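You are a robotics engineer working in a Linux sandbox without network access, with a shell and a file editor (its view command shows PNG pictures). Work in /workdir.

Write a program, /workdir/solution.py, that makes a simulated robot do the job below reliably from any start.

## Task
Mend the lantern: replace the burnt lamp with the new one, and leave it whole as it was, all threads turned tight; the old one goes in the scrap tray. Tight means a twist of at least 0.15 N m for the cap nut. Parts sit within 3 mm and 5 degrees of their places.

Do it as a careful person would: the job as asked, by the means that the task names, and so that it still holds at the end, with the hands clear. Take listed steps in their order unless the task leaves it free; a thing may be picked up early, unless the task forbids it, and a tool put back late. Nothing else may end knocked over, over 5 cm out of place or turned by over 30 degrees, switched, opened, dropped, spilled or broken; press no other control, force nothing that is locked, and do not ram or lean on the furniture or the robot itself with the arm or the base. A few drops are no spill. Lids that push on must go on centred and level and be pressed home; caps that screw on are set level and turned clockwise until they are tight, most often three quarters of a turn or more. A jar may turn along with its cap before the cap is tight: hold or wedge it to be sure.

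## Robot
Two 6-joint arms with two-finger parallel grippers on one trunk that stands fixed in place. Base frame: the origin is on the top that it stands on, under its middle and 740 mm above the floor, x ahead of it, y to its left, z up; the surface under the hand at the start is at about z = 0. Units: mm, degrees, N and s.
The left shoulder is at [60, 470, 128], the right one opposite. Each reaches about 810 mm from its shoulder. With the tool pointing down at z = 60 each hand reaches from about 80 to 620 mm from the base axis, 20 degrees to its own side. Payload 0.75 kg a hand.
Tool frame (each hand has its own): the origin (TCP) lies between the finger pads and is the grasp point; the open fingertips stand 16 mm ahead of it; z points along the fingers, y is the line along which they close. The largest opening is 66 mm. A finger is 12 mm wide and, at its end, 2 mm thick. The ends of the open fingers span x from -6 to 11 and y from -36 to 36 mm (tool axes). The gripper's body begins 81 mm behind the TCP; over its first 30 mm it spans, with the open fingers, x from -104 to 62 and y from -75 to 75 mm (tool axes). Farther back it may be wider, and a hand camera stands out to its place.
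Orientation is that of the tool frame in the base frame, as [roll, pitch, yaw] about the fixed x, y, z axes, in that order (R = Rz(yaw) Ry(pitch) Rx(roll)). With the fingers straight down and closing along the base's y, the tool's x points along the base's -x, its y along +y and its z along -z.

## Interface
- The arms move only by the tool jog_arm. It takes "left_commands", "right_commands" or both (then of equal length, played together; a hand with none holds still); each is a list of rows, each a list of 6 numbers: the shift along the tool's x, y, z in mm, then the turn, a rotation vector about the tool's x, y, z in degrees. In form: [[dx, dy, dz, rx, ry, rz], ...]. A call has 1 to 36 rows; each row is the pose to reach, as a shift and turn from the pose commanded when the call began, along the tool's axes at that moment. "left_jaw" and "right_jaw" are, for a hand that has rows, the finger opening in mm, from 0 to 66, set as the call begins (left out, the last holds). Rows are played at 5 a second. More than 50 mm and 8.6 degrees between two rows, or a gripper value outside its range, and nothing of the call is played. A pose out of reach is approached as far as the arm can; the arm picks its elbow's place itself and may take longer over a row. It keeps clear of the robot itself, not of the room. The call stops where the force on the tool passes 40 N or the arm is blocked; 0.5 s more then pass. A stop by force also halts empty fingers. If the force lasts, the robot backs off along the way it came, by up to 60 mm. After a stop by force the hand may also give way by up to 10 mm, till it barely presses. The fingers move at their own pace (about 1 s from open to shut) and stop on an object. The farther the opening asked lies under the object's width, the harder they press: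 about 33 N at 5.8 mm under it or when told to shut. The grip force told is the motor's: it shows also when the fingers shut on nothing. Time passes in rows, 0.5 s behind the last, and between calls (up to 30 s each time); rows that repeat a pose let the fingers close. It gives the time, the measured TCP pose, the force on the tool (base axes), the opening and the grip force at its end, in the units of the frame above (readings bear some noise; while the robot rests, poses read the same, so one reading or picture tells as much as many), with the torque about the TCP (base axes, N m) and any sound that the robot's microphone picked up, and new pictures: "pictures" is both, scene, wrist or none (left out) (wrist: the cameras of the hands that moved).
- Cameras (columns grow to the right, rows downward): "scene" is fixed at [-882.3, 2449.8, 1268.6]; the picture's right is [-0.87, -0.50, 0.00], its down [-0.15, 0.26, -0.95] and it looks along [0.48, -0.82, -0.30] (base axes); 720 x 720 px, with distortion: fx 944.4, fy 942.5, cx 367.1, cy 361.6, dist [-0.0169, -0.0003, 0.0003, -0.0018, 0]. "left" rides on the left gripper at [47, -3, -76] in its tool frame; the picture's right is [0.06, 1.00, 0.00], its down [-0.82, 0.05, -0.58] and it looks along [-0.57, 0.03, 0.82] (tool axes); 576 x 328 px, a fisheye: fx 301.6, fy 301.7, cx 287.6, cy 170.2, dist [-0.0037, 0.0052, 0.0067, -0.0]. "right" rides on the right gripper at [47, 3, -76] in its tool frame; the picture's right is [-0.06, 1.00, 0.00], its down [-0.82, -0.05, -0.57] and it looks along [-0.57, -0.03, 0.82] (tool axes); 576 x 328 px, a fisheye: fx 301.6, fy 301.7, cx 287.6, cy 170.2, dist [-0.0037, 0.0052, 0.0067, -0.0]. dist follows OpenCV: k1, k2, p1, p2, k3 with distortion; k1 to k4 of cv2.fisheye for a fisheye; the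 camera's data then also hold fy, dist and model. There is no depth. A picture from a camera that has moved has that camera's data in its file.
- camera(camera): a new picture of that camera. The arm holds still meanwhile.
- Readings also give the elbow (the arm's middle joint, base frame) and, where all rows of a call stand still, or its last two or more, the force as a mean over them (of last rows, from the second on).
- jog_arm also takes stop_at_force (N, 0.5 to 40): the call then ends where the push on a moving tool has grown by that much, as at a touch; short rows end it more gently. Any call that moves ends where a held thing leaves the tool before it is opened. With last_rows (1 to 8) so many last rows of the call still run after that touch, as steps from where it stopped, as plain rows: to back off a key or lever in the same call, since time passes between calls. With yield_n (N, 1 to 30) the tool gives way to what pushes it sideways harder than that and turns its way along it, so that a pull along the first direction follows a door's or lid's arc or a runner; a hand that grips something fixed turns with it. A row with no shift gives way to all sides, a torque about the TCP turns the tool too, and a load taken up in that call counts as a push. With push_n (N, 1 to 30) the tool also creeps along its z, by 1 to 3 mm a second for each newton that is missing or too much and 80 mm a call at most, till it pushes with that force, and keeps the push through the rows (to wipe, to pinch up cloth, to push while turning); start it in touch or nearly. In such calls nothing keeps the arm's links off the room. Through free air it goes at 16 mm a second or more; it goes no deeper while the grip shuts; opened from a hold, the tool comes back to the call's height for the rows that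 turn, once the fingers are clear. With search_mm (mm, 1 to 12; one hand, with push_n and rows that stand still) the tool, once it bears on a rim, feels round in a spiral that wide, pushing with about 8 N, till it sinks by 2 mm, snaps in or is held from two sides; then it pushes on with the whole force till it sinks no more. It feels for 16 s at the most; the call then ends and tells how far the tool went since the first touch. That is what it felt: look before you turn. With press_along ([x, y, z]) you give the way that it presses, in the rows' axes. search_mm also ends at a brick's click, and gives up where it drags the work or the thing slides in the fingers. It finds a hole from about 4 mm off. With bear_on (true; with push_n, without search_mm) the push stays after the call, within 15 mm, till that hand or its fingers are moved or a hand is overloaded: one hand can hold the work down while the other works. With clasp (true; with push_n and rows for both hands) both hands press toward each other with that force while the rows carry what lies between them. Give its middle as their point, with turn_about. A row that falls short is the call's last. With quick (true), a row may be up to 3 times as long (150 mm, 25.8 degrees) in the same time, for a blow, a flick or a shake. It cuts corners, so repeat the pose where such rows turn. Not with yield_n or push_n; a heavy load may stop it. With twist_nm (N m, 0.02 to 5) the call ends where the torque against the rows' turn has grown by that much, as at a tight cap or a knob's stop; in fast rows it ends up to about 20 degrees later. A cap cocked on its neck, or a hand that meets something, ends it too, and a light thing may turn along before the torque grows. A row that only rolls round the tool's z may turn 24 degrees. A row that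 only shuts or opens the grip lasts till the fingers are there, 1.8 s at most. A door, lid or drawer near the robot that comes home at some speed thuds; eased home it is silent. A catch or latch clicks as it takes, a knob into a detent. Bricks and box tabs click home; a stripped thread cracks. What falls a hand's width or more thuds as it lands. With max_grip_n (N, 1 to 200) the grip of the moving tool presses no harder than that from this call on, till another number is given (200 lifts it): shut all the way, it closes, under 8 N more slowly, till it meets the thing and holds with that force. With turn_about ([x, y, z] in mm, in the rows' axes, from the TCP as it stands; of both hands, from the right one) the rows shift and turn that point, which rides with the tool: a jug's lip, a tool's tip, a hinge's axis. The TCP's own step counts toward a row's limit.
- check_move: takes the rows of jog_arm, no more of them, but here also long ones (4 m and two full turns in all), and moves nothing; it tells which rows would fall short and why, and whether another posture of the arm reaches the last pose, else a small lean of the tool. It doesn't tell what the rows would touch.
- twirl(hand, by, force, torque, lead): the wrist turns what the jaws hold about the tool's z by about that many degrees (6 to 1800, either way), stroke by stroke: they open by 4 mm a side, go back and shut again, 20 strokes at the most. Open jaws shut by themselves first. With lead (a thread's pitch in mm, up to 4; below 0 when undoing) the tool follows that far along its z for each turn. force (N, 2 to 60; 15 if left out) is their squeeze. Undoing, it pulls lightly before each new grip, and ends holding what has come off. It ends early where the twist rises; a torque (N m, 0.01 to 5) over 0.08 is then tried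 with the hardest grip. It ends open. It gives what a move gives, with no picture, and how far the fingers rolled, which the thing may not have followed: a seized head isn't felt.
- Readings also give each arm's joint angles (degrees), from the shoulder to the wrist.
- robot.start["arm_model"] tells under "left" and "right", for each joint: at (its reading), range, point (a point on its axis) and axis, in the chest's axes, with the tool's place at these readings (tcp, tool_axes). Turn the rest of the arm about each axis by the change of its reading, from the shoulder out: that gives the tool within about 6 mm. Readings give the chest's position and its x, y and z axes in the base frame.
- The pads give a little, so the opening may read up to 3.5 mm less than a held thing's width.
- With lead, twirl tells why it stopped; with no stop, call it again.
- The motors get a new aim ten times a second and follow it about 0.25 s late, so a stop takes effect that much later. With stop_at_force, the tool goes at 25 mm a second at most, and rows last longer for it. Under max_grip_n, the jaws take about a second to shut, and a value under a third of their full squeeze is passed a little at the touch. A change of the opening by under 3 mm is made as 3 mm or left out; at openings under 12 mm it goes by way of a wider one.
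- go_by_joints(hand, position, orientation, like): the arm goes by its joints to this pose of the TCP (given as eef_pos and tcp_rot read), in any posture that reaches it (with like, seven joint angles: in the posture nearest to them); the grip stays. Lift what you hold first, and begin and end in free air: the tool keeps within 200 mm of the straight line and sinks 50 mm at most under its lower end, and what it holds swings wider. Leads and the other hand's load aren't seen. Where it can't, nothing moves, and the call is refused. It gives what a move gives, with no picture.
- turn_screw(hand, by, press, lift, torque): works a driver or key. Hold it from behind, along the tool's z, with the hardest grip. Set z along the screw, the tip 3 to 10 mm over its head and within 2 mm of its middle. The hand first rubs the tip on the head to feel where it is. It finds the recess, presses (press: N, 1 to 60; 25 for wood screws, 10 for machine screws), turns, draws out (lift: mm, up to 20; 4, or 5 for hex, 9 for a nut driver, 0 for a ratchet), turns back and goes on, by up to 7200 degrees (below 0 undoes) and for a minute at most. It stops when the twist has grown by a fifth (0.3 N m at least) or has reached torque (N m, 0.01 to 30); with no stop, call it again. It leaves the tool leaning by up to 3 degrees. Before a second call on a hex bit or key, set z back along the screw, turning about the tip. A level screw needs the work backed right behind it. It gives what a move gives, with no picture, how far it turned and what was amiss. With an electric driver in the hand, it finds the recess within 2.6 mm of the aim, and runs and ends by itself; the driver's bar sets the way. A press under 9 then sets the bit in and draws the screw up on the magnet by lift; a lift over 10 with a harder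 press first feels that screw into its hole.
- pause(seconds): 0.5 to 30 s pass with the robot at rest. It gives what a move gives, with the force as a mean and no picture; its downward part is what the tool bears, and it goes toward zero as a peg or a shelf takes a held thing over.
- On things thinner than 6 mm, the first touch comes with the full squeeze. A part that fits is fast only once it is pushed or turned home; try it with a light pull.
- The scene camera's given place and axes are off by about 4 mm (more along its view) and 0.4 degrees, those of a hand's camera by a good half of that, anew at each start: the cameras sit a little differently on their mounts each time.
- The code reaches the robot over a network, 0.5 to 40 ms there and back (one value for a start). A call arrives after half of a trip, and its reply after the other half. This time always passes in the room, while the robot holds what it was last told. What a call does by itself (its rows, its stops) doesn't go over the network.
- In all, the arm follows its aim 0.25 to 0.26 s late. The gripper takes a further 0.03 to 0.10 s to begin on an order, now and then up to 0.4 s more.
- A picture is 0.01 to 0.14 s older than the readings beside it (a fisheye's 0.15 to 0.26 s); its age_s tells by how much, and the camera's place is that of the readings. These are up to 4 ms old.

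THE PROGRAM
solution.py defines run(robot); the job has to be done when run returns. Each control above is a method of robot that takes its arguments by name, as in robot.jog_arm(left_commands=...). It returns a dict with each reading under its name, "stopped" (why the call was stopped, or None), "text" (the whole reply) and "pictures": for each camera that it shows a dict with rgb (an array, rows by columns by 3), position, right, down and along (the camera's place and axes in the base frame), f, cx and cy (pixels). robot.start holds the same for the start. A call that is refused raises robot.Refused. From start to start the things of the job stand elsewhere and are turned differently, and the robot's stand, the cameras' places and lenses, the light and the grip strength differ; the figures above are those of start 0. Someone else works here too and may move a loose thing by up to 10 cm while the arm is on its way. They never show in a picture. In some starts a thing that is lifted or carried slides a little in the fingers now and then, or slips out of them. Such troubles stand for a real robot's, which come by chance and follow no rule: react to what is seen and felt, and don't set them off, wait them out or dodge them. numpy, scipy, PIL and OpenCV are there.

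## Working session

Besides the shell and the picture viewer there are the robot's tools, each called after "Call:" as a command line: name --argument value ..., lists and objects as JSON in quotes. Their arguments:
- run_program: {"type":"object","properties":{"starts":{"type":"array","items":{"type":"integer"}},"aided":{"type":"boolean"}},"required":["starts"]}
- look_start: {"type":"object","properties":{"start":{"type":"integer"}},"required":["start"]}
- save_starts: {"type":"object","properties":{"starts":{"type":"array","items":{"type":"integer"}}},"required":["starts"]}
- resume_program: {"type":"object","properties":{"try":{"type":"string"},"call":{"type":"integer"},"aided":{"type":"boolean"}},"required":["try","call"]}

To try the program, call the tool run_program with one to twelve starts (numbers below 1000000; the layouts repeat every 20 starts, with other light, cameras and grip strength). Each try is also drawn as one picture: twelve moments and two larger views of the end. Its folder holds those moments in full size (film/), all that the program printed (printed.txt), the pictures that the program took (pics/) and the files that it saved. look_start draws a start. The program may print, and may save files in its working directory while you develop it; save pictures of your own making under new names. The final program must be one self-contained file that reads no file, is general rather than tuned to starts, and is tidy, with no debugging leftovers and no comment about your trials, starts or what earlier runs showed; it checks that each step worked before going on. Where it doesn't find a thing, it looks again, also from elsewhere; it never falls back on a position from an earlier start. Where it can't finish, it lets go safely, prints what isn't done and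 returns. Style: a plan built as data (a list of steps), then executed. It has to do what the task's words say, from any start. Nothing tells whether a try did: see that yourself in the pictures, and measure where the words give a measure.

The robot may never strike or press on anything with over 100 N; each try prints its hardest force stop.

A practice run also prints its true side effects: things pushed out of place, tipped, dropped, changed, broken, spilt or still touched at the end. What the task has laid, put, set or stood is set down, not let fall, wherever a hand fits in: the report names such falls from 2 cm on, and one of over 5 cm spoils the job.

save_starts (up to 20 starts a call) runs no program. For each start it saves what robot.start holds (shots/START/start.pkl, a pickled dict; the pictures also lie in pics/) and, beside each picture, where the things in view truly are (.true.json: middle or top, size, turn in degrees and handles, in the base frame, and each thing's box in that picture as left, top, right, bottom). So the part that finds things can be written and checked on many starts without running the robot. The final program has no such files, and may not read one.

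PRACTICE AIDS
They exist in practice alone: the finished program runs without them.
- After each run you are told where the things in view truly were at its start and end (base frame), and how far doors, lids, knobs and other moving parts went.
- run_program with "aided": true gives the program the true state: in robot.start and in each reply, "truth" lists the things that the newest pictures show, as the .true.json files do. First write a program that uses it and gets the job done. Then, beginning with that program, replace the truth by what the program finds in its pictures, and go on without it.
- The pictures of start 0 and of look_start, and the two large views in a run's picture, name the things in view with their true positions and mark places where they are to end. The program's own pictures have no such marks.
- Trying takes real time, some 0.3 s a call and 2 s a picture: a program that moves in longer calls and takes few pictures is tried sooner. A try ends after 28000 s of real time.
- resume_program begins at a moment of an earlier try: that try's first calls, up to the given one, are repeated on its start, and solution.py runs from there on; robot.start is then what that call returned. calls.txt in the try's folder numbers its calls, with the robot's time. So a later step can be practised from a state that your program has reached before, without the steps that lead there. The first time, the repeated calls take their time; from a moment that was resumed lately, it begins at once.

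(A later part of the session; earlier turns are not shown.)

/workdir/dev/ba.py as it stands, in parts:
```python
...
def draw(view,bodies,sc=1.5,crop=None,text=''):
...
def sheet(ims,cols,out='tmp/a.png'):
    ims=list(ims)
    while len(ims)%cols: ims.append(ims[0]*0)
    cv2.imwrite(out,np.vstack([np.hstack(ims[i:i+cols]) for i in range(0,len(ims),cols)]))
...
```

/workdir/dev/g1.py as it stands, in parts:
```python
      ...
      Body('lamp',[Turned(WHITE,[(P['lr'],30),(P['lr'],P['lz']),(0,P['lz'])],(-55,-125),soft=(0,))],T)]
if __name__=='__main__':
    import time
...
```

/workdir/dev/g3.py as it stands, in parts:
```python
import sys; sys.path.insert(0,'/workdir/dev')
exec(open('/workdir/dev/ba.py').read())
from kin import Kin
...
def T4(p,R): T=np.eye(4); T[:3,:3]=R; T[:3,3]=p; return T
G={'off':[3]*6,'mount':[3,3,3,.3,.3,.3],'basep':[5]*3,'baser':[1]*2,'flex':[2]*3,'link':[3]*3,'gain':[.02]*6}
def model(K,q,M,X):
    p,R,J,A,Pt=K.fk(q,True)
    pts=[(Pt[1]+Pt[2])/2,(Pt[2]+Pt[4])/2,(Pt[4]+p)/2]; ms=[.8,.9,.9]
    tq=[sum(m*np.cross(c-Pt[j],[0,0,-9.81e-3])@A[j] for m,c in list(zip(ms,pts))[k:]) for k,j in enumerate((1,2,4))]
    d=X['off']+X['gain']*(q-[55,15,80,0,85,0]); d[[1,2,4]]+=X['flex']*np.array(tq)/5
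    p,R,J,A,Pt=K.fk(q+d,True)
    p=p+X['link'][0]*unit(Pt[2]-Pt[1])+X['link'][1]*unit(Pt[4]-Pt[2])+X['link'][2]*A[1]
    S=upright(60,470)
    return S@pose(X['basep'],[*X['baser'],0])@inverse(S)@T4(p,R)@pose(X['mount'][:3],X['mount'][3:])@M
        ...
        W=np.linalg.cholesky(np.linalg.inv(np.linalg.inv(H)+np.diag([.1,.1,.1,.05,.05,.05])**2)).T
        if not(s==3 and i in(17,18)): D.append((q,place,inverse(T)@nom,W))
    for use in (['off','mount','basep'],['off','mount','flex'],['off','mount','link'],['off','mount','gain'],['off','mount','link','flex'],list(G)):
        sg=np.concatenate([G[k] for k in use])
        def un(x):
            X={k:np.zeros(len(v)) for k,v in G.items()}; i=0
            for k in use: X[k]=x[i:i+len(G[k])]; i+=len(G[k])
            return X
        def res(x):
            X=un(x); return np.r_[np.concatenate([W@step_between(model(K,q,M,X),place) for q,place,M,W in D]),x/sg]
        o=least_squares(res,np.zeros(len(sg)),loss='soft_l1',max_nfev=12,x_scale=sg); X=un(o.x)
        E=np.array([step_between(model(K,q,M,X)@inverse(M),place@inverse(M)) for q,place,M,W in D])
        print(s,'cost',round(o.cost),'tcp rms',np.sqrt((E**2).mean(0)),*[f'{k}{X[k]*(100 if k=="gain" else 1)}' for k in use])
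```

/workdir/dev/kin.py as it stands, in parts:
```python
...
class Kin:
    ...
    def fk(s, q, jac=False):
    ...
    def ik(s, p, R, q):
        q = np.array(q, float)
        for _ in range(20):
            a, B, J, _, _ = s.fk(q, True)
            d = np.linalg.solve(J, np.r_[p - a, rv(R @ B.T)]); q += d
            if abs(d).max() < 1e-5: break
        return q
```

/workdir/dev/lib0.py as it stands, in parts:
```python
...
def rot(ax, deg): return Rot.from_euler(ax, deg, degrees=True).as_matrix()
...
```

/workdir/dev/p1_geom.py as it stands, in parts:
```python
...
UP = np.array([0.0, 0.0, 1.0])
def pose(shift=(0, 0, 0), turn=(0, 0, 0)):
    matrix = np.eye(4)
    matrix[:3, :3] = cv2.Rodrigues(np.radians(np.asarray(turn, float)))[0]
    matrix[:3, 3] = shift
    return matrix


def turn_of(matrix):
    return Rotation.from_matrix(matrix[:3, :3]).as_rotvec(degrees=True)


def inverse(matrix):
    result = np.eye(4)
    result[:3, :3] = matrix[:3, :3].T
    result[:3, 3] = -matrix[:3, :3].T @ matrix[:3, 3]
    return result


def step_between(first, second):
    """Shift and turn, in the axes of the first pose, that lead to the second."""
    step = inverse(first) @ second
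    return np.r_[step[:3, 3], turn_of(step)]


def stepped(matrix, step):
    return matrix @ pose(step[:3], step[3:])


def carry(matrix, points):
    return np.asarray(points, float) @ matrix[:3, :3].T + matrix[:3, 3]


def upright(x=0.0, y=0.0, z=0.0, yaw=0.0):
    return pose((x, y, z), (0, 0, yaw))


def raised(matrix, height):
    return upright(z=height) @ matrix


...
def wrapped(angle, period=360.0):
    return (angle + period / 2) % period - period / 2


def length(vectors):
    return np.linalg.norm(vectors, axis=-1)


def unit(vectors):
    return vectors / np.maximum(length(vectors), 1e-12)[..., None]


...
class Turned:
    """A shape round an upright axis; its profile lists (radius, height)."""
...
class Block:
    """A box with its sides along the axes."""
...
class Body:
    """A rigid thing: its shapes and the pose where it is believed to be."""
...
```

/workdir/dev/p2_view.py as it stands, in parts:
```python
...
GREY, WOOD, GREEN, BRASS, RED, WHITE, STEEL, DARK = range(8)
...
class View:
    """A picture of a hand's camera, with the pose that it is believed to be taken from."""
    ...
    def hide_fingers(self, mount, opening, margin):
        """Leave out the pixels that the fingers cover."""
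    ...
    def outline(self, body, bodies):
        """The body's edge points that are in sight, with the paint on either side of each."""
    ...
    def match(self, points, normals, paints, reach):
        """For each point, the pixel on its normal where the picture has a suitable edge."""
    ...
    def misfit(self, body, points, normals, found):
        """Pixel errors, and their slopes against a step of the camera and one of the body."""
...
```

```bash
cd /workdir; python3 - <<'EOF'
s=open('dev/g3.py').read()
s=s.replace("'gain':[.02]*6}","'gain':[.02]*6,'play':[.3]*6}")
s=s.replace("def model(K,q,M,X):\n","def model(K,q,M,X):\n    q,sg=q\n").replace("d=X['off']+","d=X['play']*sg+X['off']+")
s=s.replace("D=[]\n","D=[]; qp=K.at; sn=np.zeros(6)\n").replace("        if not(s==3","        sn=np.clip(sn+(q-qp)/.15,-1,1); qp=q\n        if not(s==3").replace("D.append((q,","D.append(((q,sn),")
s=s.replace("(['off','mount','basep'],['off','mount','flex'],['off','mount','link'],['off','mount','gain'],['off','mount','link','flex'],list(G))","[['off','mount','play']+e for e in (['basep'],['basep','baser'],['flex'],['link','flex'],['basep','baser','flex'],['basep','baser','flex','link','gain'])]")
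s=s.replace("o=least_squares(res,np.zeros(len(sg)),loss='soft_l1',max_nfev=12,x_scale=sg); X=un(o.x)","""x=np.zeros(len(sg))
        for it in range(3):
            r0=res(x); J=np.array([(res(x+np.eye(len(x))[i]*sg*1e-4)-r0)/(sg[i]*1e-4) for i in range(len(x))]).T; w=np.ones(len(r0))
            for k in range(8):
                d=-np.linalg.lstsq(J*w[:,None],r0*w,rcond=None)[0]; c=((r0+J@d)[:6*len(D)].reshape(-1,6)**2).sum(1); w[:6*len(D)]=np.repeat(1/np.sqrt(1+c/15),6)
            x+=d
        X=un(x)""")
s=s.replace("round(o.cost),'tcp rms',np.sqrt((E**2).mean(0))","round((15*np.log1p(c/15)).sum()),'mad',1.48*np.median(abs(E),0)")
open('dev/g3.py','w').write(s)
EOF
python3 dev/g3.py | tr -s ' '
```

```text
3 cost 157 mad [0.27 0.34 0.36 0.06 0.12 0.14] off[ 1.19 0.39 0.07 -4.56 2.24 0.01] mount[ 0.05 -1.07 -0.48 0.01 -0.29 -0. ] play[-0.01 -0. 0.02 0.01 0.02 -0.02] basep[ 7.78 -3.85 -0.17]
3 cost 154 mad [0.24 0.23 0.34 0.06 0.11 0.14] off[ 1.21 0.73 0.08 -4.57 2.22 0.03] mount[ 0. -1.1 -0.34 -0. -0.25 -0. ] play[-0.01 -0.01 0.01 -0. 0.02 -0.02] basep[ 8.17 -4.43 -0.01] baser[-0.32 -0.15]
3 cost 370 mad [0.73 1.03 0.54 0.16 0.13 0.12] off[ 0.5 2.51 -1.24 -4.52 1.94 -0.65] mount[-0.47 -0.8 -4.39 -0.08 -0.32 0.01] play[-0.01 0.01 0.05 0.07 0.05 -0.03] flex[-0.57 0.19 -0.25]
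3 cost 301 mad [0.63 0.68 0.35 0.09 0.11 0.12] off[ 0.67 1.7 -1.64 -4.5 2.17 -0.47] mount[-0.76 -0.5 -0.27 -0.03 -0.35 0. ] play[-0.02 -0.02 -0.02 0.05 -0. -0.04] link[2.38 1.91 0.92] flex[-0.38 1.22 -0.3 ]
3 cost 151 mad [0.25 0.25 0.31 0.06 0.11 0.14] off[ 1.2 0.71 0.59 -4.56 2.27 0.02] mount[ 0.01 -1.09 -0.18 -0. -0.25 -0. ] play[-0.01 -0.01 0.02 -0. 0.01 -0.02] basep[ 8.19 -4.45 -0.11] baser[-0.32 -0.16] flex[ 0.02 -0.72 0.32]
3 cost 141 mad [0.18 0.21 0.32 0.06 0.09 0.14] off[ 1.16 0.45 0.26 -4.58 2.3 -0.02] mount[ 0.19 -1.09 -0.56 -0.01 -0.28 0. ] play[-0. -0. 0.02 -0.01 0.02 -0.02] basep[ 9.21 -5.94 1.04] baser[-0.18 -0.06] flex[ 0.16 -0.45 0.43] link[-1.75 -1.73 -0.52] gain[ 0.23 0.24 0.66 -0.09 0.57 0.02]
4 cost 131 mad [0.19 0.24 0.33 0.06 0.11 0.08] off[ 0.59 0.05 0.14 -1.66 0.01 0.19] mount[-4.41 -1.69 0.77 -0.06 -0.17 -0. ] play[-0.01 -0. 0. -0.02 0.01 -0. ] basep[ 0.46 -1.13 -1.64]
4 cost 130 mad [0.15 0.25 0.31 0.07 0.1 0.09] off[ 0.61 0.11 0.14 -1.68 0.01 0.21] mount[-4.42 -1.7 0.76 -0.06 -0.16 -0. ] play[-0.01 -0.01 -0. -0.02 0. -0.01] basep[ 0.49 -1.23 -1.64] baser[-0.06 -0.01]
4 cost 138 mad [0.25 0.29 0.29 0.1 0.1 0.07] off[ 0.63 0.36 0.72 -1.64 -0.02 0.22] mount[-4.52 -1.73 1.87 -0.06 -0.18 -0. ] play[-0.02 -0.01 -0. 0.01 0.01 -0.02] flex[-0.07 -1. 0.26]
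4 cost 132 mad [0.27 0.28 0.21 0.09 0.11 0.08] off[ 0.61 0.15 0.55 -1.65 0.02 0.2 ] mount[-4.6 -1.72 2.78 -0.06 -0.17 -0. ] play[-0.02 -0.01 -0.01 -0. 0. -0.01] link[ 0.57 0.5 -0.2 ] flex[-0.01 -0.66 0.32]
4 cost 126 mad [0.18 0.2 0.29 0.07 0.1 0.08] off[ 0.61 0.06 0.82 -1.66 0.08 0.2 ] mount[-4.43 -1.7 0.99 -0.06 -0.15 -0. ] play[-0.01 -0.01 -0. -0.01 -0. -0.01] basep[ 0.7 -1.35 -1.82] baser[-0.09 -0.05] flex[ 0.06 -0.94 0.15]
4 cost 120 mad [0.17 0.19 0.27 0.05 0.09 0.08] off[ 0.59 -1.02 1.06 -1.67 0.15 0.19] mount[-4.45 -1.69 0.73 -0.06 -0.14 -0. ] play[-0.01 -0.01 -0.01 -0.02 -0. 0. ] basep[ 1.92 -3.22 -1.37] baser[-0.12 -0.06] flex[ 0.79 -1.18 0.18] link[-1.46 -0.96 -0.12] gain[ 0.55 -0.99 0.4 0.18 0.25 0.05]
2 cost 201 mad [0.47 0.22 0.51 0.12 0.1 0.09] off[-2.37 -0.19 -0.67 6.96 1.67 1.48] mount[ 1.77 0.03 -2.01 -0.07 -0.05 -0.01] play[-0.01 0.04 0.04 -0.02 0.03 0.01] basep[ 1.18 5.25 -3.3 ]
2 cost 138 mad [0.27 0.35 0.33 0.09 0.08 0.1 ] off[-2.22 0.25 -0.69 6.68 1.57 1.65] mount[ 1.56 -0.14 -0.04 -0.14 -0.01 -0.02] play[ 0. 0.01 0.01 -0.01 0.02 0. ] basep[ 0.7 4.53 -1.04] baser[-0.51 0.07]
2 cost 292 mad [0.74 0.56 0.48 0.14 0.1 0.1 ] off[-3.05 -1.22 0.42 6.94 2.17 0.87] mount[ 2.12 0.88 4.35 -0.08 -0.04 -0.01] play[ 0.05 0.05 0.06 -0.03 0.04 0.05] flex[ 0.36 -1.15 0.01]
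2 cost 213 mad [0.37 0.47 0.43 0.14 0.09 0.09] off[-2.5 -0.99 1.02 6.99 2. 1.39] mount[ 2.37 0.67 0.99 -0.09 -0.02 -0.01] play[ 0.02 0.03 0.05 -0. 0.02 0.03] link[-2.79 -0.48 3.52] flex[ 0.36 -2.11 -0.26]
2 cost 127 mad [0.32 0.25 0.32 0.09 0.08 0.09] off[-2.2 0.16 0.34 6.71 1.67 1.67] mount[ 1.56 -0.16 0.18 -0.14 0. -0.02] play[ 0. 0.01 0.01 -0.01 0.01 0. ] basep[ 1.15 4.57 -1.38] baser[-0.52 0.02] flex[ 0.09 -1.41 -0.21]
2 cost 121 mad [0.33 0.31 0.25 0.1 0.08 0.07] off[-2.19 -0.02 0.38 6.71 1.61 1.68] mount[ 1.54 -0.13 0.49 -0.13 0.04 -0.02] play[ 0. 0.01 0.01 -0.01 0.01 0.01] basep[ 1.73 3.27 -0.27] baser[-0.63 -0.07] flex[ 0.15 -1.09 -0.13] link[-1.03 0.49 0.45] gain[ 0.25 0.32 0.1 -0.28 0.11 0.03]
```

```bash
cd /workdir
cat > tmp/a.py <<'EOF'
import sys; sys.path.insert(0,'dev')
from kin import *
for s in (4,3,2):
    st=pickle.load(open(f'shots/{s}/start.pkl','rb')); K=Kin(st,'left')
    L=pickle.load(open(f'runs/003_start{s}/log.pkl','rb'))
    E=[];T=[]
    for tag,cmd,r in L[26:]:
        qr=np.array(r['left_joint angles'])[K.k]; p=np.array(r['left_eef_pos']); R=rot('xyz',r['left_tcp_rot'])
        q=K.ik(p,R,qr); qc=K.ik(*cmd['left'],qr); _,_,J,A,P=K.fk(q,True)
        tau=np.r_[np.cross(A[:3],P[4]-P[:3])@np.array(r['left_contact_force'])/1000, A[3:]@np.array(r['left_torque'])]
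        E.append(qc-q); T.append(tau)
    E=np.array(E);T=np.array(T)
    print(s,'kp',np.array([-np.polyfit(np.radians(E[:,j]),T[:,j],1)[0] for j in range(6)]),'corr',np.array([np.corrcoef(E[:,j],T[:,j])[0,1] for j in range(6)]))
    lo,hi=np.percentile(E,[8,92],axis=0); print('  half',(hi-lo)/2,'centre',np.array([np.polyfit(T[:,j],E[:,j],1)[1] for j in range(6)]))
EOF
python3 tmp/a.py
```

```text
4 kp [ 42.07 118.04 115.39  17.06  39.17   4.07] corr [-0.46 -0.95 -0.92 -0.45 -0.81 -0.37]
  half [0.2  0.72 0.58 0.04 0.26 0.17] centre [-0.03 -0.15  0.15  0.01 -0.23  0.04]
3 kp [ 26.31 109.73 121.84  17.52  50.26   3.79] corr [-0.31 -0.96 -0.89 -0.46 -0.85 -0.51]
  half [0.23 0.83 0.51 0.05 0.3  0.27] centre [-0.18 -0.05 -0.08  0.32  0.08 -0.21]
2 kp [ 16.41 109.63 110.83   7.78  42.2    4.22] corr [-0.17 -0.94 -0.91 -0.2  -0.87 -0.47]
  half [0.17 0.76 0.66 0.04 0.32 0.18] centre [-0.05 -0.16  0.24  0.14 -0.2  -0.07]
```

```bash
cd /workdir
cat > dev/p3_arm.py <<'EOF'

# ---------------------------------------------------------------- the arm

JOINTS = [0, 1, 3, 4, 5, 6]
STIFFNESS = np.radians([40.0, 112.0, 115.0, 12.0, 43.0, 8.0])  # N m per degree
FRICTION_LAG = np.array([0.19, 0.72, 0.5, 0.04, 0.25, 0.15])  # degrees by which a moving joint trails
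STATION, OFFSETS, MOUNT, FLEX = slice(0, 6), slice(6, 12), slice(12, 18), slice(18, 21)
ERROR_MEAN = np.r_[np.zeros(18), 0.0, -0.18, 0.0]
ERROR_SPREAD = np.r_[30, 30, 2, 0.5, 0.5, 10, 0.1, 1.5, 1.5, 5, 2, 1.5, 2.5, 2.5, 2.5, 0.25, 0.25, 0.25,
                     0.04, 0.08, 0.08]
VIEW_NOISE = np.array([0.2, 0.2, 0.2, 0.06, 0.06, 0.06])


class Trouble(Exception):
    """A step did not work."""


def adjoint(matrix):
    """Maps a small step at a pose to the same step at that pose times the matrix."""
    back = matrix[:3, :3].T
    result = np.kron(np.eye(2), back)
    result[:3, 3:] = back @ np.radians(np.cross(np.eye(3), matrix[:3, 3])).T
    return result


class Arm:
    """One arm. Poses are true ones in the board's frame: its errors are learnt from its pictures."""

    def __init__(self, robot, side):
        self.robot, self.side = robot, side
        model = robot.start["arm_model"][side]
        chest = np.array(robot.start["chest position"])
        self.home = np.array(model["at"])[JOINTS]
        self.limits = np.array(model["range"])[JOINTS]
        self.pivots = np.array(model["point"])[JOINTS] + chest
        self.axes = unit(np.array(model["axis"])[JOINTS])
        self.home_pose = self.pose_in(robot.start)
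        picture = robot.start["pictures"][side]
        camera = pose(picture["position"], turn_of(np.c_[picture["right"], picture["down"], picture["along"]]))
        self.given_mount = inverse(self.home_pose) @ camera
        self.foot = upright(*self.pivots[0, :2])
        self.given_station = self.foot
        self.errors, self.doubt = ERROR_MEAN.copy(), np.diag(ERROR_SPREAD ** 2)
        self.sightings, self.mount_sightings = [], []
        self.reply, self.joints, self.command = robot.start, self.home, self.home

    # -- kinematics

    def pose_in(self, reply):
        turn = Rotation.from_euler("xyz", reply[self.side + "_tcp_rot"], degrees=True)
        return pose(reply[self.side + "_eef_pos"], turn.as_rotvec(degrees=True))

    def chain(self, joints):
        """The tool's pose, its step for a degree of each joint, and the joints' axes and pivots."""
        link, axes, pivots = np.eye(4), np.empty((6, 3)), np.empty((6, 3))
        for index, angle in enumerate(joints - self.home):
            axes[index], pivots[index] = link[:3, :3] @ self.axes[index], carry(link, self.pivots[index])
            turn = pose(turn=self.axes[index] * angle)
            turn[:3, 3] = self.pivots[index] - turn[:3, :3] @ self.pivots[index]
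            link = link @ turn
        tool = link @ self.home_pose
        slopes = np.c_[np.radians(np.cross(axes, tool[:3, 3] - pivots)) @ tool[:3, :3], axes @ tool[:3, :3]].T
        return tool, slopes, axes, pivots

    def own_load(self, joints):
        """Rough torques of the links' weight on the three joints that bend under it."""
        tool, _, axes, pivots = self.chain(joints)
        ends = np.vstack([pivots[[1, 2, 4]], tool[:3, 3]])
        middles = (ends[:-1] + ends[1:]) / 2
        load = np.zeros((6, 3))
        for k, joint in enumerate((1, 2, 4)):
            load[joint, k] = np.cross(middles[k:] - ends[k], -0.0087 * UP).sum(0) @ axes[joint]
        return load

    def true_chain(self, joints, load=None):
        load = self.own_load(joints) if load is None else load
        tool, slopes, _, _ = self.chain(joints + self.errors[OFFSETS] + load @ self.errors[FLEX])
        return self.base @ tool, slopes

    @property
    def base(self):
        return stepped(self.given_station, self.errors[STATION]) @ inverse(self.foot)

    @property
    def mount(self):
        return stepped(self.given_mount, self.errors[MOUNT])

    @property
    def tool(self):
        return self.true_chain(self.joints)[0]

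    @property
    def opening(self):
        return self.reply[self.side + "_grip_width"]

    def solve(self, target, joints, chain=None):
        """Joint readings near the given ones that reach the target, or None."""
        for _ in range(40):
            tool, slopes = (chain or self.true_chain)(joints)[:2]
            change = np.linalg.solve(slopes.T @ slopes + 1e-6 * np.eye(6), slopes.T @ step_between(tool, target))
            joints = joints + change * min(1, 20 / max(np.abs(change).max(), 1e-9))
            if np.abs(change).max() < 0.003:
                return joints
        return None

    # -- learning the errors

    def camera_model(self, joints, load):
        tool, slopes = self.true_chain(joints, load)
        camera = tool @ self.mount
        by_joints = adjoint(self.mount) @ slopes
        by_station = adjoint(inverse(self.base @ self.foot) @ camera)
        return camera, np.c_[by_station, by_joints, np.eye(6), by_joints @ load]

    def camera_belief(self):
        camera, slopes = self.camera_model(self.joints, self.own_load(self.joints))
        return camera, slopes @ self.doubt @ slopes.T + np.diag(VIEW_NOISE ** 2)

    def learn(self, camera, weight, pull):
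        """Add what a picture tells of the camera's pose (a quadratic round that pose) and fit anew."""
        soften = np.linalg.inv(np.eye(6) + weight * VIEW_NOISE ** 2)
        self.sightings.append((self.joints, self.own_load(self.joints), camera, soften @ weight, soften @ pull))
        self.refit()

    def refit(self):
        for _ in range(3 if len(self.sightings) < 10 else 1):
            total = np.diag(ERROR_SPREAD ** -2.0)
            push = total @ (ERROR_MEAN - self.errors)
            for joints, load, camera, weight, pull in self.sightings:
                expected, slopes = self.camera_model(joints, load)
                force = pull + weight @ step_between(expected, camera)
                trust = 1 / (1 + force @ np.linalg.solve(weight + 0.01 * np.eye(6), force) / 40)
                trust = trust if len(self.sightings) > 7 else 1
                total += trust * slopes.T @ weight @ slopes
                push += trust * slopes.T @ force
            for mount, weight in self.mount_sightings:
                total[MOUNT, MOUNT] += weight
                push[MOUNT] += weight @ step_between(self.mount, mount)
            self.doubt = np.linalg.inv(total)
            self.errors = self.errors + self.doubt @ push

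    # -- moving

    def take(self, reply):
        self.reply = reply
        rough = np.array(reply[self.side + "_joint angles"])[JOINTS]
        fine = self.solve(self.pose_in(reply), rough, self.chain)
        self.joints = rough if fine is None or np.abs(fine - rough).max() > 1 else fine
        return reply

    def felt_lag(self):
        """How far each joint's command lies ahead of it, reckoned from the motors' torque."""
        _, _, axes, pivots = self.chain(self.joints)
        force = self.reply.get(self.side + "_mean force", self.reply[self.side + "_contact_force"])
        torques = np.r_[np.cross(axes[:3], pivots[4] - pivots[:3]) @ force / 1000,
                        axes[3:] @ self.reply[self.side + "_torque"]]
        return -torques / STIFFNESS

    def play(self, commands, jaw=None, **options):
        """Send a row for each set of joint commands."""
        for first in range(0, len(commands), 36):
            batch = commands[first:first + 36]
            origin = self.chain(self.command)[0]
            arguments = {self.side + "_commands": [step_between(origin, self.chain(c)[0]).tolist() for c in batch]}
            if jaw is not None:
                arguments[self.side + "_jaw"] = float(jaw)
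            reply = self.take(self.robot.jog_arm(**arguments, **options))
            self.command = batch[-1]
            if reply["stopped"] or "out of reach" in reply["text"]:
                self.command = self.joints + self.felt_lag()
                break
        return reply

    def in_free_air(self):
        """With nothing touched, no command can lie farther off than friction allows."""
        lag = self.command - self.joints
        lag = lag + np.array([0, 0.25, 0.25, 0, 0.25, 0]) * (self.felt_lag() - lag)
        self.command = self.joints + np.clip(lag, -1.2 * FRICTION_LAG, 1.2 * FRICTION_LAG)

    def route(self, targets, pace):
        """Joint readings along straight lines through the targets, eased at both ends of each."""
        joints, path = self.joints, []
        for target in targets:
            start = self.true_chain(joints)[0]
            lean = Rotation.align_vectors([target[:3, 2]], [start[:3, 2]])[0].as_rotvec(degrees=True)
            shift = target[:3, 3] - start[:3, 3]
            unrolled = pose(target[:3, 3], lean) @ pose(turn=turn_of(start))
            end = self.solve(unrolled, joints)
            if end is None:
                raise Trouble("a place is out of the arm's reach")
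            sense = np.sign(self.axes[5] @ self.home_pose[:3, 2])
            roll = sense * (wrapped(end[5] + sense * step_between(unrolled, target)[5]) - end[5])
            count = int(np.ceil(1.3 * max(length(shift) / pace, (length(lean) + abs(roll)) / 7.0, 0.1)))
            for share in np.arange(1, count + 1) / count:
                share -= 0.3 * np.sin(2 * np.pi * share) / (2 * np.pi)
                between = pose(start[:3, 3] + share * shift, share * lean) @ pose(turn=turn_of(start))
                joints = self.solve(between @ upright(yaw=share * roll), joints)
                if joints is None or np.any(joints < self.limits[:, 0]) or np.any(joints > self.limits[:, 1]):
                    raise Trouble("a way is out of the arm's reach")
                path.append(joints)
        return path

    def led(self, path):
        """Commands that run ahead of the path by each joint's lag."""
        moves = np.diff([self.joints] + path, axis=0)
        return [joints + FRICTION_LAG * np.clip(move / 0.08, -1, 1) for joints, move in zip(path, moves)]

    def travel(self, *targets, pace=35.0, **options):
        path = self.route(targets, pace)
        commands = self.led(path)
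        reply = self.play(commands + [commands[-1], path[-1]], **options)
        self.in_free_air()
        return reply

    def settle(self, target, across=0.3, along=1.2, tries=8):
        """Close in on a pose in free air. The big joints stick, so the wrist takes the last bit."""
        weights = np.array([1, 1, 1, 0.7, 0.7, 1])
        for _ in range(tries):
            tool, slopes = self.true_chain(self.joints)
            error = step_between(tool, target)
            if length(error[:2]) < across and abs(error[2]) < along and length(error[3:]) < 0.5 + across:
                break
            change = np.linalg.solve(slopes, error)
            used = np.abs(change) >= np.array([0.12, 0.25, 0.1 * along, 0, 0, 0])
            for _ in range(2):
                change[:] = 0
                change[used] = np.linalg.lstsq(slopes[:, used] * weights[:, None], error * weights, rcond=None)[0]
                used[2] |= abs((error - slopes @ change)[2]) > 0.7 * along
            goal = self.joints + change
            push = goal + FRICTION_LAG * np.clip(change / 0.03, -1, 1)
            self.play([push, push, push, goal])
            self.in_free_air()

    def grip(self, jaw, **options):
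        self.play([self.command] * 3, jaw=jaw, **options)
        return self.opening

    def picture(self):
        return self.robot.camera(camera=self.side)["pictures"][self.side]


def pointing_down(x, y, z, yaw=0.0):
    """The tool's pose with the fingers down; at yaw 0 its camera looks along x."""
    return upright(x, y, z, yaw) @ pose(turn=(0, 180, 0))

EOF
cat > dev/p4_eye.py <<'EOF'

def fit(view, scene, used, beliefs, reaches):
    """Shift the camera and the doubtful bodies till the used bodies' edges lie on the picture's.

    beliefs maps the view (first) and each doubtful body to its expected pose and covariance.
    Returns each body's (share of outline found, amount in sight), and the picture's weight and pull on the camera.
    """
    movers = list(beliefs)
    size = 6 * len(movers)
    prior = np.zeros((size, size))
    for k, mover in enumerate(movers):
        prior[6 * k:6 * k + 6, 6 * k:6 * k + 6] = np.linalg.inv(beliefs[mover][1])
    scores = {}
    for reach in reaches:
        outlines = {body: view.outline(body, scene) for body in used}
        outlines = {body: outline for body, outline in outlines.items() if len(outline[0])}
        scale, scores = max(0.5, reach / 5), {body: (0.0, 0.0) for body in used}
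        for turn in range(6):
            if turn % 3 == 0:
                matches = {body: view.match(carry(body.place, points), normals, paints, reach)
                           for body, (points, normals, paints, _) in outlines.items()}
            weight, pull = np.zeros((size, size)), np.zeros(size)
            for body, (points, normals, paints, density) in outlines.items():
                found, quality = matches[body]
                errors, by_camera, by_body = view.misfit(body, points, normals, found)
                slopes = np.hstack([by_camera if m is view else by_body * (m is body) for m in movers])
                clear = paints[0] != paints[1]
                trust = density * quality * np.where(clear, 1, 0.5 * (reach <= 6)) / (4 * scale ** 2 + 4 * errors ** 2)
                weight += slopes.T @ (slopes * trust[:, None])
                pull += slopes.T @ (trust * errors)
                amount = density[clear].sum()
                scores[body] = ((density * quality)[clear & (np.abs(errors) < 1.3)].sum() / max(amount, 1), amount)
            back = prior @ np.concatenate([step_between(m.place, beliefs[m][0]) for m in movers])
            change = np.linalg.solve(weight + prior, pull + back)
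            for k, mover in enumerate(movers):
                mover.place = stepped(mover.place, change[6 * k:6 * k + 6])
    pull, back = pull - weight @ change, back - prior @ change
    shared = weight[:6, 6:] @ np.linalg.inv((weight + prior)[6:, 6:])
    return scores, weight[:6, :6] - shared @ weight[6:, :6], pull[:6] - shared @ (pull + back)[6:]


def spread(across, height, tilt, yaw):
    return np.diag(np.array([across, across, height, tilt, tilt, yaw], float) ** 2)

EOF
cat > dev/x_model.py <<'EOF'
def board_shapes():
    table = Block(WOOD, (-300, 300), (-700, 700), (-10, 13.9), 1e4)
    table.points = table.tangents = np.zeros((0, 3))
    shapes = [table, Block(GREY, (-104.4, 222.7), (-427.7, 427.7), (13.9, 14), 10), Block(WOOD, (-74.8, -35.2), (-144.8, -105.2), (14, 25.6))]
    for side in (-1, 1):
        for span in ((-68.3, -39), (-11.6, 11.6), (39, 68.3)):
            wall = (side * 60.8, side * 68.3)
            shapes += [Block(WOOD, wall, span, (14, 22.2)), Block(WOOD, span, wall, (14, 22.2))]
    return shapes
RODS=[(0,48),(0,-48)]
def ring_shapes():
    return [Turned(GREEN,[(22,28),(22,0),(64.4,0),(57.2,13.4),(27,13.4),(27,28),(22,28)],soft=(0,1,4,5,6))]
def hood_shapes():
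    return [Turned(GREEN,[(0,1.4),(70.8,1.4),(63.6,13.5),(29.8,13.5),(12.9,27),(12.9,44.7),(0,50)])]
def nut_shapes():
    return [Turned(BRASS,[(0,0),(6.6,0),(6.6,8.8),(11,8.8),(11,21.6),(10,22.6),(0,22.6)])]
def make_world():
    W=[Body('board',board_shapes(),upright()),
       Body('base',[Block(GREEN,(-58.9,58.9),(-58.9,58.9),(14,31.6)),Turned(GREEN,[(56,30),(56,45),(0,45)],soft=(0,1))],upright()),
       Body('ring1',ring_shapes(),upright(z=45)),Body('ring2',ring_shapes(),upright(z=73)),Body('hood',hood_shapes(),upright(z=101)),
       Body('nutA',nut_shapes(),upright(0,48,115)),Body('nutB',nut_shapes(),upright(0,-48,115)),
       Body('lamp',[Turned(WHITE,[(11.3,11),(11.3,61.7),(0,61.7)],soft=(0,))],upright(-55,-125,19))]
    return {b.name:b for b in W}
EOF
cat > dev/x_dbg.py <<'EOF'
import pickle, traceback, base64, zlib
np.set_printoptions(precision=2, suppress=True, linewidth=250)
LOG=[]; SHOTS=[]; _f=open('dbg.txt','w')
def say(*a): print('#%d'%len(LOG),*a,file=_f,flush=True)
class Spy:
    def __init__(s,r): s._r=r; s.start=r.start; s.Refused=r.Refused; s.truth=r.start.get('truth')
    def __getattr__(s,n):
        def f(**kw):
            res=getattr(s._r,n)(**kw); LOG.append((n,kw,{k:v for k,v in res.items() if k!='pictures'}))
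            if res.get('pictures') and res.get('truth'): s.truth=res['truth']
            extra=[l for l in res['text'].split('\n') if not l.startswith(('left_','right_','chest','time_s','left joints allow','right joints allow','taken'))]
            if extra: say('   >>',n,' | '.join(extra))
            return res
        return f
def dump():
    pickle.dump(LOG,open('log.pkl','wb')); pickle.dump(SHOTS,open('shots.pkl','wb'))
def p6(T): return np.r_[T[:3,3],np.degrees(np.arcsin(T[:2,2]))*np.sign(T[2,2]),np.degrees(np.arctan2(-T[0,1],T[1,1]))]
def state(arm,tag=''):
    r=arm.reply; say(tag,'t',r['time_s'],'tool',p6(arm.tool),'F',r['left_contact_force'],'T',r['left_torque'],'w',r['left_grip_width'],r['left_finger_force'],'lag',arm.command-arm.joints)
def look(arm,W,tag,used=None,free={},reaches=(6,3),learn=True):
    pic=arm.picture(); cam,cov=arm.camera_belief(); v=View(pic,cam); v.hide_fingers(arm.mount,arm.opening,6)
    used=[W[k] for k in (used or W)]
    sc,w,p=fit(v,list(W.values()),used,{v:(cam,cov),**{W[k]:(W[k].place,c) for k,c in free.items()}},reaches)
    if learn: arm.learn(v.place,w,p)
    say('look',len(SHOTS),tag,step_between(cam,v.place),{b.name:(round(float(a),2),int(n)) for b,(a,n) in sc.items() if n>3},*[(k,p6(W[k].place)) for k in free])
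    SHOTS.append(dict(tag=tag,pic=pic,place=v.place,model=arm.camera_belief()[0],mount=arm.mount,opening=arm.opening,joints=arm.joints,truth=arm.robot.truth,call=len(LOG),
        bodies={k:b.place for k,b in W.items()},arm={k:(list(x) if isinstance(x,list) else x) for k,x in vars(arm).items() if k not in('robot','reply')}))
    return v
def start_aided(robot):
    arm=Arm(robot,'left'); right=Arm(robot,'right')
    right.travel(pointing_down(250,-420,260))
    L=[t['centre'] for t in robot.start['truth'] if t['name']=='lantern hood'][0]
    arm.given_station=upright(-L[0],-L[1])@arm.foot; W=make_world()
    for i,(yaw,x,y,z) in enumerate([(0,-70,0,260),(0,-100,-90,170),(70,-30,-70,200),(0,-90,60,170),(-60,-60,110,150),(-130,80,90,200),(-90,0,90,230)]):
        T=pointing_down(x,y,z,yaw); arm.travel(*([pointing_down(x,y,max(z,200),yaw)] if z<200 else []),T); arm.play([arm.command])
        look(arm,W,'cal',reaches=(30,30,20,12,6,3) if i<1 else (12,6,3)); say(arm.errors)
        if z<200: arm.travel(pointing_down(x,y,200,yaw))
    return arm,W
def run(robot):
    try: experiment(Spy(robot))
    except Exception: say(traceback.format_exc()); print(traceback.format_exc()[-600:])
    finally: dump()
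EOF
cat > dev/e3.py <<'EOF'
def experiment(robot):
    arm,W=start_aided(robot)
    arm.travel(pointing_down(60,230,200,-90),pointing_down(60,230,70,-90),pointing_down(0,200,70,0))
    for j in (66,50,35,20,5):
        arm.grip(j); arm.play([arm.command]*2); state(arm); look(arm,W,'finger',learn=False)
    arm.travel(pointing_down(0,200,200,0))
    for name,y,spot in (('nutA',48,(-40,130)),('nutB',-48,(10,130))):
        arm.travel(pointing_down(0,y,200,-90),pointing_down(0,y,175,-90),jaw=40)
        T=pointing_down(0,y,165,-90); arm.travel(T); state(arm,'travel')
        for i in range(5): arm.settle(T,tries=1); state(arm,'settle')
        look(arm,W,'above nut')
        T=pointing_down(0,y,137,-90); arm.travel(T,pace=8); state(arm,'down'); arm.settle(T); state(arm,'settled'); look(arm,W,'at nut',learn=False)
        for i in range(4):
            r=arm.take(robot.twirl(hand='left',by=-720,force=25,torque=0.6,lead=-1)); arm.command=arm.joints+arm.felt_lag(); state(arm,'twirl'); look(arm,W,'twirled',learn=False)
            say([t for t in robot.truth if t['name']=='cap nut'])
            if arm.opening<23: break
        else: return
        del W[name]
        arm.travel(raised(arm.tool,50),pace=10); state(arm,'lifted'); look(arm,W,'lifted',learn=False)
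        arm.travel(pointing_down(*spot,190,-90),pointing_down(*spot,50,-90)); state(arm)
        arm.travel(pointing_down(*spot,34,-90),pace=4); state(arm); arm.grip(40); state(arm)
        arm.travel(pointing_down(*spot,80,-90)); look(arm,W,'nut down',learn=False)
        arm.travel(pointing_down(*spot,200,-90))
    look(arm,W,'end',learn=False)
EOF
cat > dev/mk.sh <<'EOF'
cd /workdir; cat dev/p1_geom.py dev/p2_view.py dev/p3_arm.py dev/p4_eye.py dev/x_model.py dev/x_dbg.py "$@" > solution.py
EOF
sh dev/mk.sh dev/e3.py; cd tmp; python3 -c "
exec(open('../solution.py').read())
class R: start=pickle.load(open('../shots/4/start.pkl','rb'))
a=Arm(R,'left'); a.given_station=upright(-290,-110)@a.foot
print(p6(a.tool)); p=a.route([pointing_down(0,0,200,-130),pointing_down(0,0,200,70)],35); print(len(p),p[-1],p6(a.true_chain(p[-1])[0]))
c,J=a.camera_model(a.joints,a.own_load(a.joints)); N=[]
for i in range(21):
    a.errors[i]+=1e-3; N.append(step_between(c,a.camera_model(a.joints,a.own_load(a.joints))[0])*1e3); a.errors[i]-=1e-3
print(abs(np.array(N).T-J).max())
"
```

```text
[ 21.19  58.41 288.56   0.06  -0.18  -0.2 ]
63 [ 57.44  13.37  78.52   0.07  88.75 127.42] [ -0.   0. 200.   0.  -0.  70.]
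0.0017307206197934022
```

Call:
run_program --starts '[4]' --aided true

```text
start 4: the program ran to its end; ended at 378 s after 63 calls; force stops 0; side effects: none; picture: runs/004_start4/film.png
truly, at the start (base frame, mm): louvre ring middle [290.0, 110.0, 65.0], turned -90.0 degrees; louvre ring middle [290.0, 110.0, 93.0], turned -90.0 degrees; lantern hood middle [290.0, 110.0, 126.0], turned -90.0 degrees; new lamp middle [235.0, -15.0, 51.0], turned -90.0 degrees; cap nut middle [290.0, 158.0, 126.0], turned -90.0 degrees; cap nut middle [290.0, 62.0, 126.0], turned -90.0 degrees; scrap tray top [265.0, -150.0, 18.0], turned -90.0 degrees; lantern base middle [290.0, 110.0, 70.0], turned -90.0 degrees; lantern repair board middle [350.0, 110.0, 13.0], turned -90.0 degrees; scrap tray middle [265.0, -150.0, 28.0], turned -90.0 degrees; lantern leaflet middle [620.0, 110.0, 133.0], turned -90.0 degrees
truly, at the end (base frame, mm): louvre ring middle [291.0, 110.0, 65.0], turned -90.0 degrees; louvre ring middle [291.0, 110.0, 93.0], turned -90.0 degrees; lantern hood middle [291.0, 110.0, 126.0], turned -90.0 degrees; new lamp middle [235.0, -15.0, 51.0], turned -90.0 degrees; cap nut middle [290.0, 158.0, 130.0], turned 41.0 degrees; cap nut middle [290.0, 62.0, 126.0], turned -89.0 degrees; scrap tray top [265.0, -150.0, 18.0], turned -90.0 degrees; lantern base middle [290.0, 110.0, 70.0], turned -90.0 degrees; lantern repair board middle [350.0, 110.0, 13.0], turned -90.0 degrees; lantern leaflet middle [620.0, 110.0, 133.0], turned -90.0 degrees; scrap tray middle [265.0, -150.0, 28.0], turned -90.0 degrees
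```

```bash
cd /workdir
tr -s ' ' < runs/004_start4/dbg.txt | cut -c1-260
```

```text
#4 look 0 cal [-1.99 -1.55 9. -1.43 1.03 1.04] {'board': (0.72, 269), 'base': (0.93, 25), 'hood': (0.98, 72), 'nutA': (0.92, 24), 'nutB': (0.87, 20), 'lamp': (0.78, 20)}
#4 [ 2.39 -0.07 -0.18 0.07 0.01 -0.46 0. 0.58 0.4 -1.83 -0.22 -0.04 -0.01 -0.15 0.23 -0. -0. 0. 0. -0.18 0. ]
#7 look 1 cal [-0.24 0.63 0.38 0.01 0.07 -0.04] {'board': (0.75, 293), 'base': (0.64, 27), 'ring1': (0.97, 3), 'hood': (0.59, 26), 'nutB': (0.46, 31), 'lamp': (0.83, 30)}
#7 [ 2.31 -1.24 -0.31 0.09 -0.13 -0.19 0. 0.43 0.56 -1.63 -0.2 -0.25 -0.04 -0.33 0.43 -0.06 0.01 0.02 0. -0.17 0. ]
#11 look 2 cal [2.72 3.39 1.51 0.05 0.13 0.05] {'board': (0.78, 173), 'base': (0.9, 24), 'ring1': (0.84, 3), 'hood': (0.95, 66), 'nutA': (0.79, 30), 'nutB': (0.92, 36)}
#11 [ 1.32 -0.25 -0.76 0.13 -0.3 -0.35 0. 0.29 0.65 -1.34 -0.09 -0.06 -1.44 2.33 3.38 -0.13 0.08 0.07 -0.01 -0.17 -0. ]
#14 look 3 cal [-0.22 -0.29 0.28 -0.01 -0.11 0.09] {'board': (0.73, 272), 'base': (0.52, 28), 'ring1': (0.9, 8), 'hood': (0.9, 41), 'nutA': (0.75, 35), 'lamp': (0.6, 19)}
#14 [ 1.15 -1.06 -1.32 0.06 -0.21 -0.42 0. 0.13 0.63 -1.47 0.05 -0.03 -1.63 1.99 4.01 -0.12 0.08 0.07 -0. -0.17 0. ]
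#18 look 4 cal [-0.5 -0.31 -0.5 0. -0.03 0. ] {'board': (0.67, 127), 'base': (0.54, 29), 'ring1': (0.93, 5), 'ring2': (1.0, 3), 'hood': (0.69, 66), 'nutA': (0.79, 40), 'nutB': (0.75, 11), 'lamp': (0.07, 7)}
#18 [ 0.84 -1.38 -0.92 0.02 -0.21 -0.4 0. 0.02 0.8 -1.51 -0.06 -0.05 -1.87 2.19 3.9 -0.11 0.07 0.07 0.01 -0.16 -0. ]
#22 look 5 cal [ 0.19 -0.52 0.18 -0.03 -0.09 -0.1 ] {'board': (0.58, 175), 'base': (0.19, 27), 'hood': (0.91, 71), 'nutA': (0.3, 35), 'nutB': (0.39, 23), 'lamp': (0.74, 5)}
#22 [ 0.35 -1.66 -1. -0.11 -0.17 -0.4 0. 0.19 0.7 -1.6 -0.01 -0.03 -1.79 2.19 3.78 -0.12 0.04 0.05 0.01 -0.16 -0. ]
#25 look 6 cal [-0.02 0.05 -0.09 -0.01 -0. 0.01] {'board': (0.77, 269), 'base': (0.4, 29), 'hood': (0.87, 76), 'nutA': (0.66, 30), 'nutB': (0.74, 26), 'lamp': (0.64, 20)}
#25 [ 0.4 -1.63 -1. -0.1 -0.18 -0.4 0. 0.18 0.71 -1.59 -0. -0.03 -1.8 2.18 3.8 -0.12 0.04 0.05 0.01 -0.16 -0. ]
#28 t 46.1 tool [ -1.09 199.08 70.81 -0.13 0.39 -0.08] F [0.8, -1.0, -0.1] T [-0.02, 0.12, -0.03] w 65.9 0.1 lag [-0.11 0.23 -0.12 -0.05 0.12 0.13]
#29 look 7 finger [-0.11 0.25 -0.01 -0.12 0.03 0.02] {'board': (0.56, 61), 'base': (0.13, 10)}
#31 t 48.4 tool [ -0.88 199.38 70.92 -0.13 0.29 -0.18] F [-0.3, 0.7, -0.7] T [-0.12, -0.1, 0.06] w 50.0 0.0 lag [-0.09 0.21 -0.07 0.05 0.03 0.2 ]
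#32 look 8 finger [-0.14 0.3 0.06 -0.08 0.02 0. ] {'board': (0.55, 55), 'base': (0.04, 12)}
#34 t 50.7 tool [ -0.8 199.59 70.91 -0.02 0.39 -0.28] F [-2.7, 2.1, -0.9] T [-0.09, -0.14, -0.04] w 35.0 0.1 lag [ 0.06 0.19 -0.06 -0.12 0. 0.53]
#35 look 9 finger [-0.11 0.22 0.08 -0.04 0.01 -0.01] {'board': (0.58, 49), 'base': (0.07, 14)}
#37 t 53.1 tool [ -0.59 199.79 70.91 -0.02 0.29 -0.28] F [-0.7, -0.5, 1.2] T [0.01, 0.08, -0.02] w 19.9 0.1 lag [ 0.05 0.15 -0.01 -0.02 -0.06 0.47]
#38 look 10 finger [-0.11 0.19 0.12 -0.02 0.01 -0.01] {'board': (0.56, 44), 'base': (0.05, 16)}
#40 t 55.4 tool [ -0.58 200.08 70.82 -0.13 0.19 -0.28] F [0.9, 0.0, 1.4] T [0.02, 0.1, -0.01] w 6.1 0.1 lag [ 0.01 0.19 -0.07 0.15 -0.01 0.34]
#41 look 11 finger [-0.13 0.36 0.19 -0.02 0.03 -0.02] {'board': (0.67, 43), 'base': (0.16, 17)}
#44 travel t 63.1 tool [ -0.14 48.81 163.09 0.16 -0.38 -90.13] F [1.7, -2.4, 0.2] T [0.2, 0.07, 0.02] w 40.1 0.1 lag [ 0. -0.22 -0.07 0.05 -0.13 0.12]
#45 settle t 64.5 tool [ -0.34 48.3 164.89 0.15 -0.28 -90.12] F [2.4, -2.9, 2.0] T [0.2, 0.05, -0.02] w 40.1 0.1 lag [-0.04 0.03 0.02 0.05 -0.06 0.08]
#46 settle t 65.8 tool [ -0.04 46.98 164.99 -0.05 -0.07 -90.13] F [-1.3, 0.7, -0.7] T [-0.03, -0.15, 0.0] w 40.1 0.2 lag [-0.1 -0.03 0.01 0.02 0.15 0.02]
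#47 settle t 67.1 tool [ -1.03 48.2 165.08 0.25 -0.38 -90.12] F [-4.1, 5.6, -1.8] T [-0.1, -0.19, 0.0] w 40.1 0.1 lag [-0.12 0.14 -0.12 0.02 -0.1 0. ]
#48 settle t 68.5 tool [ -0.53 48.19 165.1 0.05 -0.47 -90.02] F [-0.9, 2.4, 0.5] T [0.09, 0.17, 0.01] w 40.1 0.1 lag [-0.05 0.08 0.05 0.03 -0.22 -0.04]
#49 settle t 69.8 tool [ -0.63 48.3 165.1 0.15 -0.47 -90.12] F [-1.8, 2.5, -2.4] T [-0.09, -0.12, -0.01] w 40.1 0.0 lag [-0.13 -0.04 -0.08 0.05 -0.13 -0.04]
#50 look 12 above nut [-0.25 0.15 0.09 -0.06 0. 0.06] {'board': (0.64, 100), 'base': (0.56, 30), 'ring1': (0.74, 10), 'hood': (0.96, 59), 'nutA': (0.55, 51), 'nutB': (0.52, 31), 'lamp': (0.43, 10)}
#51 down t 71.9 tool [ -0.94 47.97 134.06 0.28 -0.26 -90.39] F [1.2, -2.2, -0.2] T [0.02, -0.09, -0.02] w 40.1 0.1 lag [-0.08 -0.29 -0.13 -0.05 0.09 0.18]
#54 settled t 75.9 tool [ 0.17 48.04 136.79 -0.02 -0.25 -90.17] F [0.8, -0.5, 0.6] T [0.06, 0.11, -0.01] w 40.1 0.1 lag [-0.02 -0.01 0.05 0.05 -0.06 0.13]
#55 look 13 at nut [-0.65 0.24 0.2 -0.05 -0.04 0.05] {'board': (0.48, 97), 'base': (0.4, 33), 'hood': (0.68, 57), 'nutA': (0.46, 59), 'nutB': (0.24, 26), 'lamp': (0.0, 6)}
#56 >> twirl fingers rolled: -550.0 | strokes: 4
#56 twirl t 148.7 tool [ -0.6 51.67 146.16 0.42 0.24 102.86] F [1.1, -0.6, 0.8] T [0.07, 0.13, 0.02] w 65.9 0.1 lag [ 0.05 -0.04 0.06 -0.3 -0.18 -0.18]
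#57 look 14 twirled [-0.26 -0.62 -0.26 -0.11 0.15 -0.06] {'board': (0.81, 81), 'hood': (0.78, 68), 'nutA': (0.5, 55)}
#57 [{'name': 'cap nut', 'centre': [290.0, 158.0, 127.0], 'size': [22.0, 22.0, 22.0], 'yaw': 98.0, 'tilt': 0, 'foot_top_z': [116.0, 138.0]}, {'name': 'cap nut', 'centre': [290.0, 62.0, 126.0], 'size': [22.0, 22.0, 22.0], 'yaw': -90.0, 'tilt': 0, 'foot_top_z': 
#58 >> twirl fingers rolled: -259.0 | strokes: 3
#58 twirl t 213.2 tool [ 0.78 48.66 135.31 1.85 0.35 103.02] F [0.5, -0.3, 0.7] T [0.06, 0.14, 0.0] w 65.9 0.0 lag [ 0.15 0.08 0.1 -0.34 -0.18 -0.05]
#59 look 15 twirled [-0. -0.42 -0.07 -0.13 0.14 -0.05] {'board': (0.76, 64), 'hood': (0.85, 61), 'nutA': (0.26, 59)}
#59 [{'name': 'cap nut', 'centre': [290.0, 158.0, 128.0], 'size': [22.0, 22.0, 22.0], 'yaw': -9.0, 'tilt': 0, 'foot_top_z': [117.0, 139.0]}, {'name': 'cap nut', 'centre': [290.0, 62.0, 126.0], 'size': [22.0, 22.0, 22.0], 'yaw': -90.0, 'tilt': 0, 'foot_top_z': 
#60 >> twirl fingers rolled: -540.0 | strokes: 5
#60 twirl t 278.9 tool [ 0.28 49.48 136.59 2.17 0.47 100.52] F [-1.0, 0.4, -0.2] T [0.07, -0.02, 0.01] w 51.5 0.1 lag [ 0.17 0.04 0.11 0.26 -0.05 -0.1 ]
#61 look 16 twirled [-0.1 -0.61 -0.24 -0.14 0.15 -0.03] {'board': (0.78, 60), 'hood': (0.77, 57), 'nutA': (0.18, 59)}
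#61 [{'name': 'cap nut', 'centre': [290.0, 158.0, 129.0], 'size': [22.0, 22.0, 22.0], 'yaw': 168.0, 'tilt': 0, 'foot_top_z': [118.0, 140.0]}, {'name': 'cap nut', 'centre': [290.0, 62.0, 126.0], 'size': [22.0, 22.0, 22.0], 'yaw': -90.0, 'tilt': 0, 'foot_top_z':
#62 >> twirl fingers rolled: -244.0 | strokes: 6
#62 twirl t 377.8 tool [ 1.39 48.27 137.42 3.77 1.29 114.67] F [0.6, -0.2, 0.1] T [0.02, 0.1, -0.02] w 65.7 0.1 lag [-0.07 0.06 0.09 -0.28 -0.11 0.1 ]
#63 look 17 twirled [ 0.62 -0.43 -0.22 -0.13 0.16 -0.03] {'board': (0.95, 55), 'hood': (0.78, 66), 'nutA': (0.08, 59)}
#63 [{'name': 'cap nut', 'centre': [290.0, 158.0, 130.0], 'size': [22.0, 22.0, 22.0], 'yaw': 41.0, 'tilt': 0, 'foot_top_z': [119.0, 141.0]}, {'name': 'cap nut', 'centre': [290.0, 62.0, 126.0], 'size': [22.0, 22.0, 22.0], 'yaw': -89.0, 'tilt': 0, 'foot_top_z': 
```

```bash
cd /workdir
cat > dev/off.py <<'EOF'
# offline: load code + tools;  shots(run) -> views with bodies
exec(open('/workdir/dev/ba.py').read())
exec(open('/workdir/dev/p3_arm.py').read()); exec(open('/workdir/dev/p4_eye.py').read()); exec(open('/workdir/dev/x_model.py').read())
import glob
def shots(run): return pickle.load(open(glob.glob(f'/workdir/runs/{run}*')[0]+'/shots.pkl','rb'))
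def rebuild(s,margin=4):
    v=View(s['pic'],s['place']); v.hide_fingers(s['mount'],s['opening'],margin); W=make_world()
    W={k:b for k,b in W.items() if k in s['bodies']}
    for k in W: W[k].place=s['bodies'][k]
    return v,W
def raw(s,sc=1.5,text=''):
    im=cv2.resize(s['pic']['rgb'][::-1,::-1,::-1].copy(),None,fx=sc,fy=sc,interpolation=cv2.INTER_CUBIC); cv2.putText(im,text+' '+s['tag'],(4,14),0,.5,(0,255,255)); return im
if __name__=='__main__' and len(sys.argv)>4:
    S=shots(sys.argv[1]); mode=sys.argv[2]; sc=float(sys.argv[3]); ims=[]
    for i in map(int,sys.argv[4:]):
        if mode=='raw': ims.append(raw(S[i],sc,str(i)))
        else: v,W=rebuild(S[i]); ims.append(draw(v,list(W.values()),sc,text=f"{i} {S[i]['tag']}"))
    sheet(ims,min(len(ims),max(1,int(3.05/sc))))
EOF
python3 dev/off.py 004 fit 1 7 9 11 12 13 17
```

```text
(no output)
```

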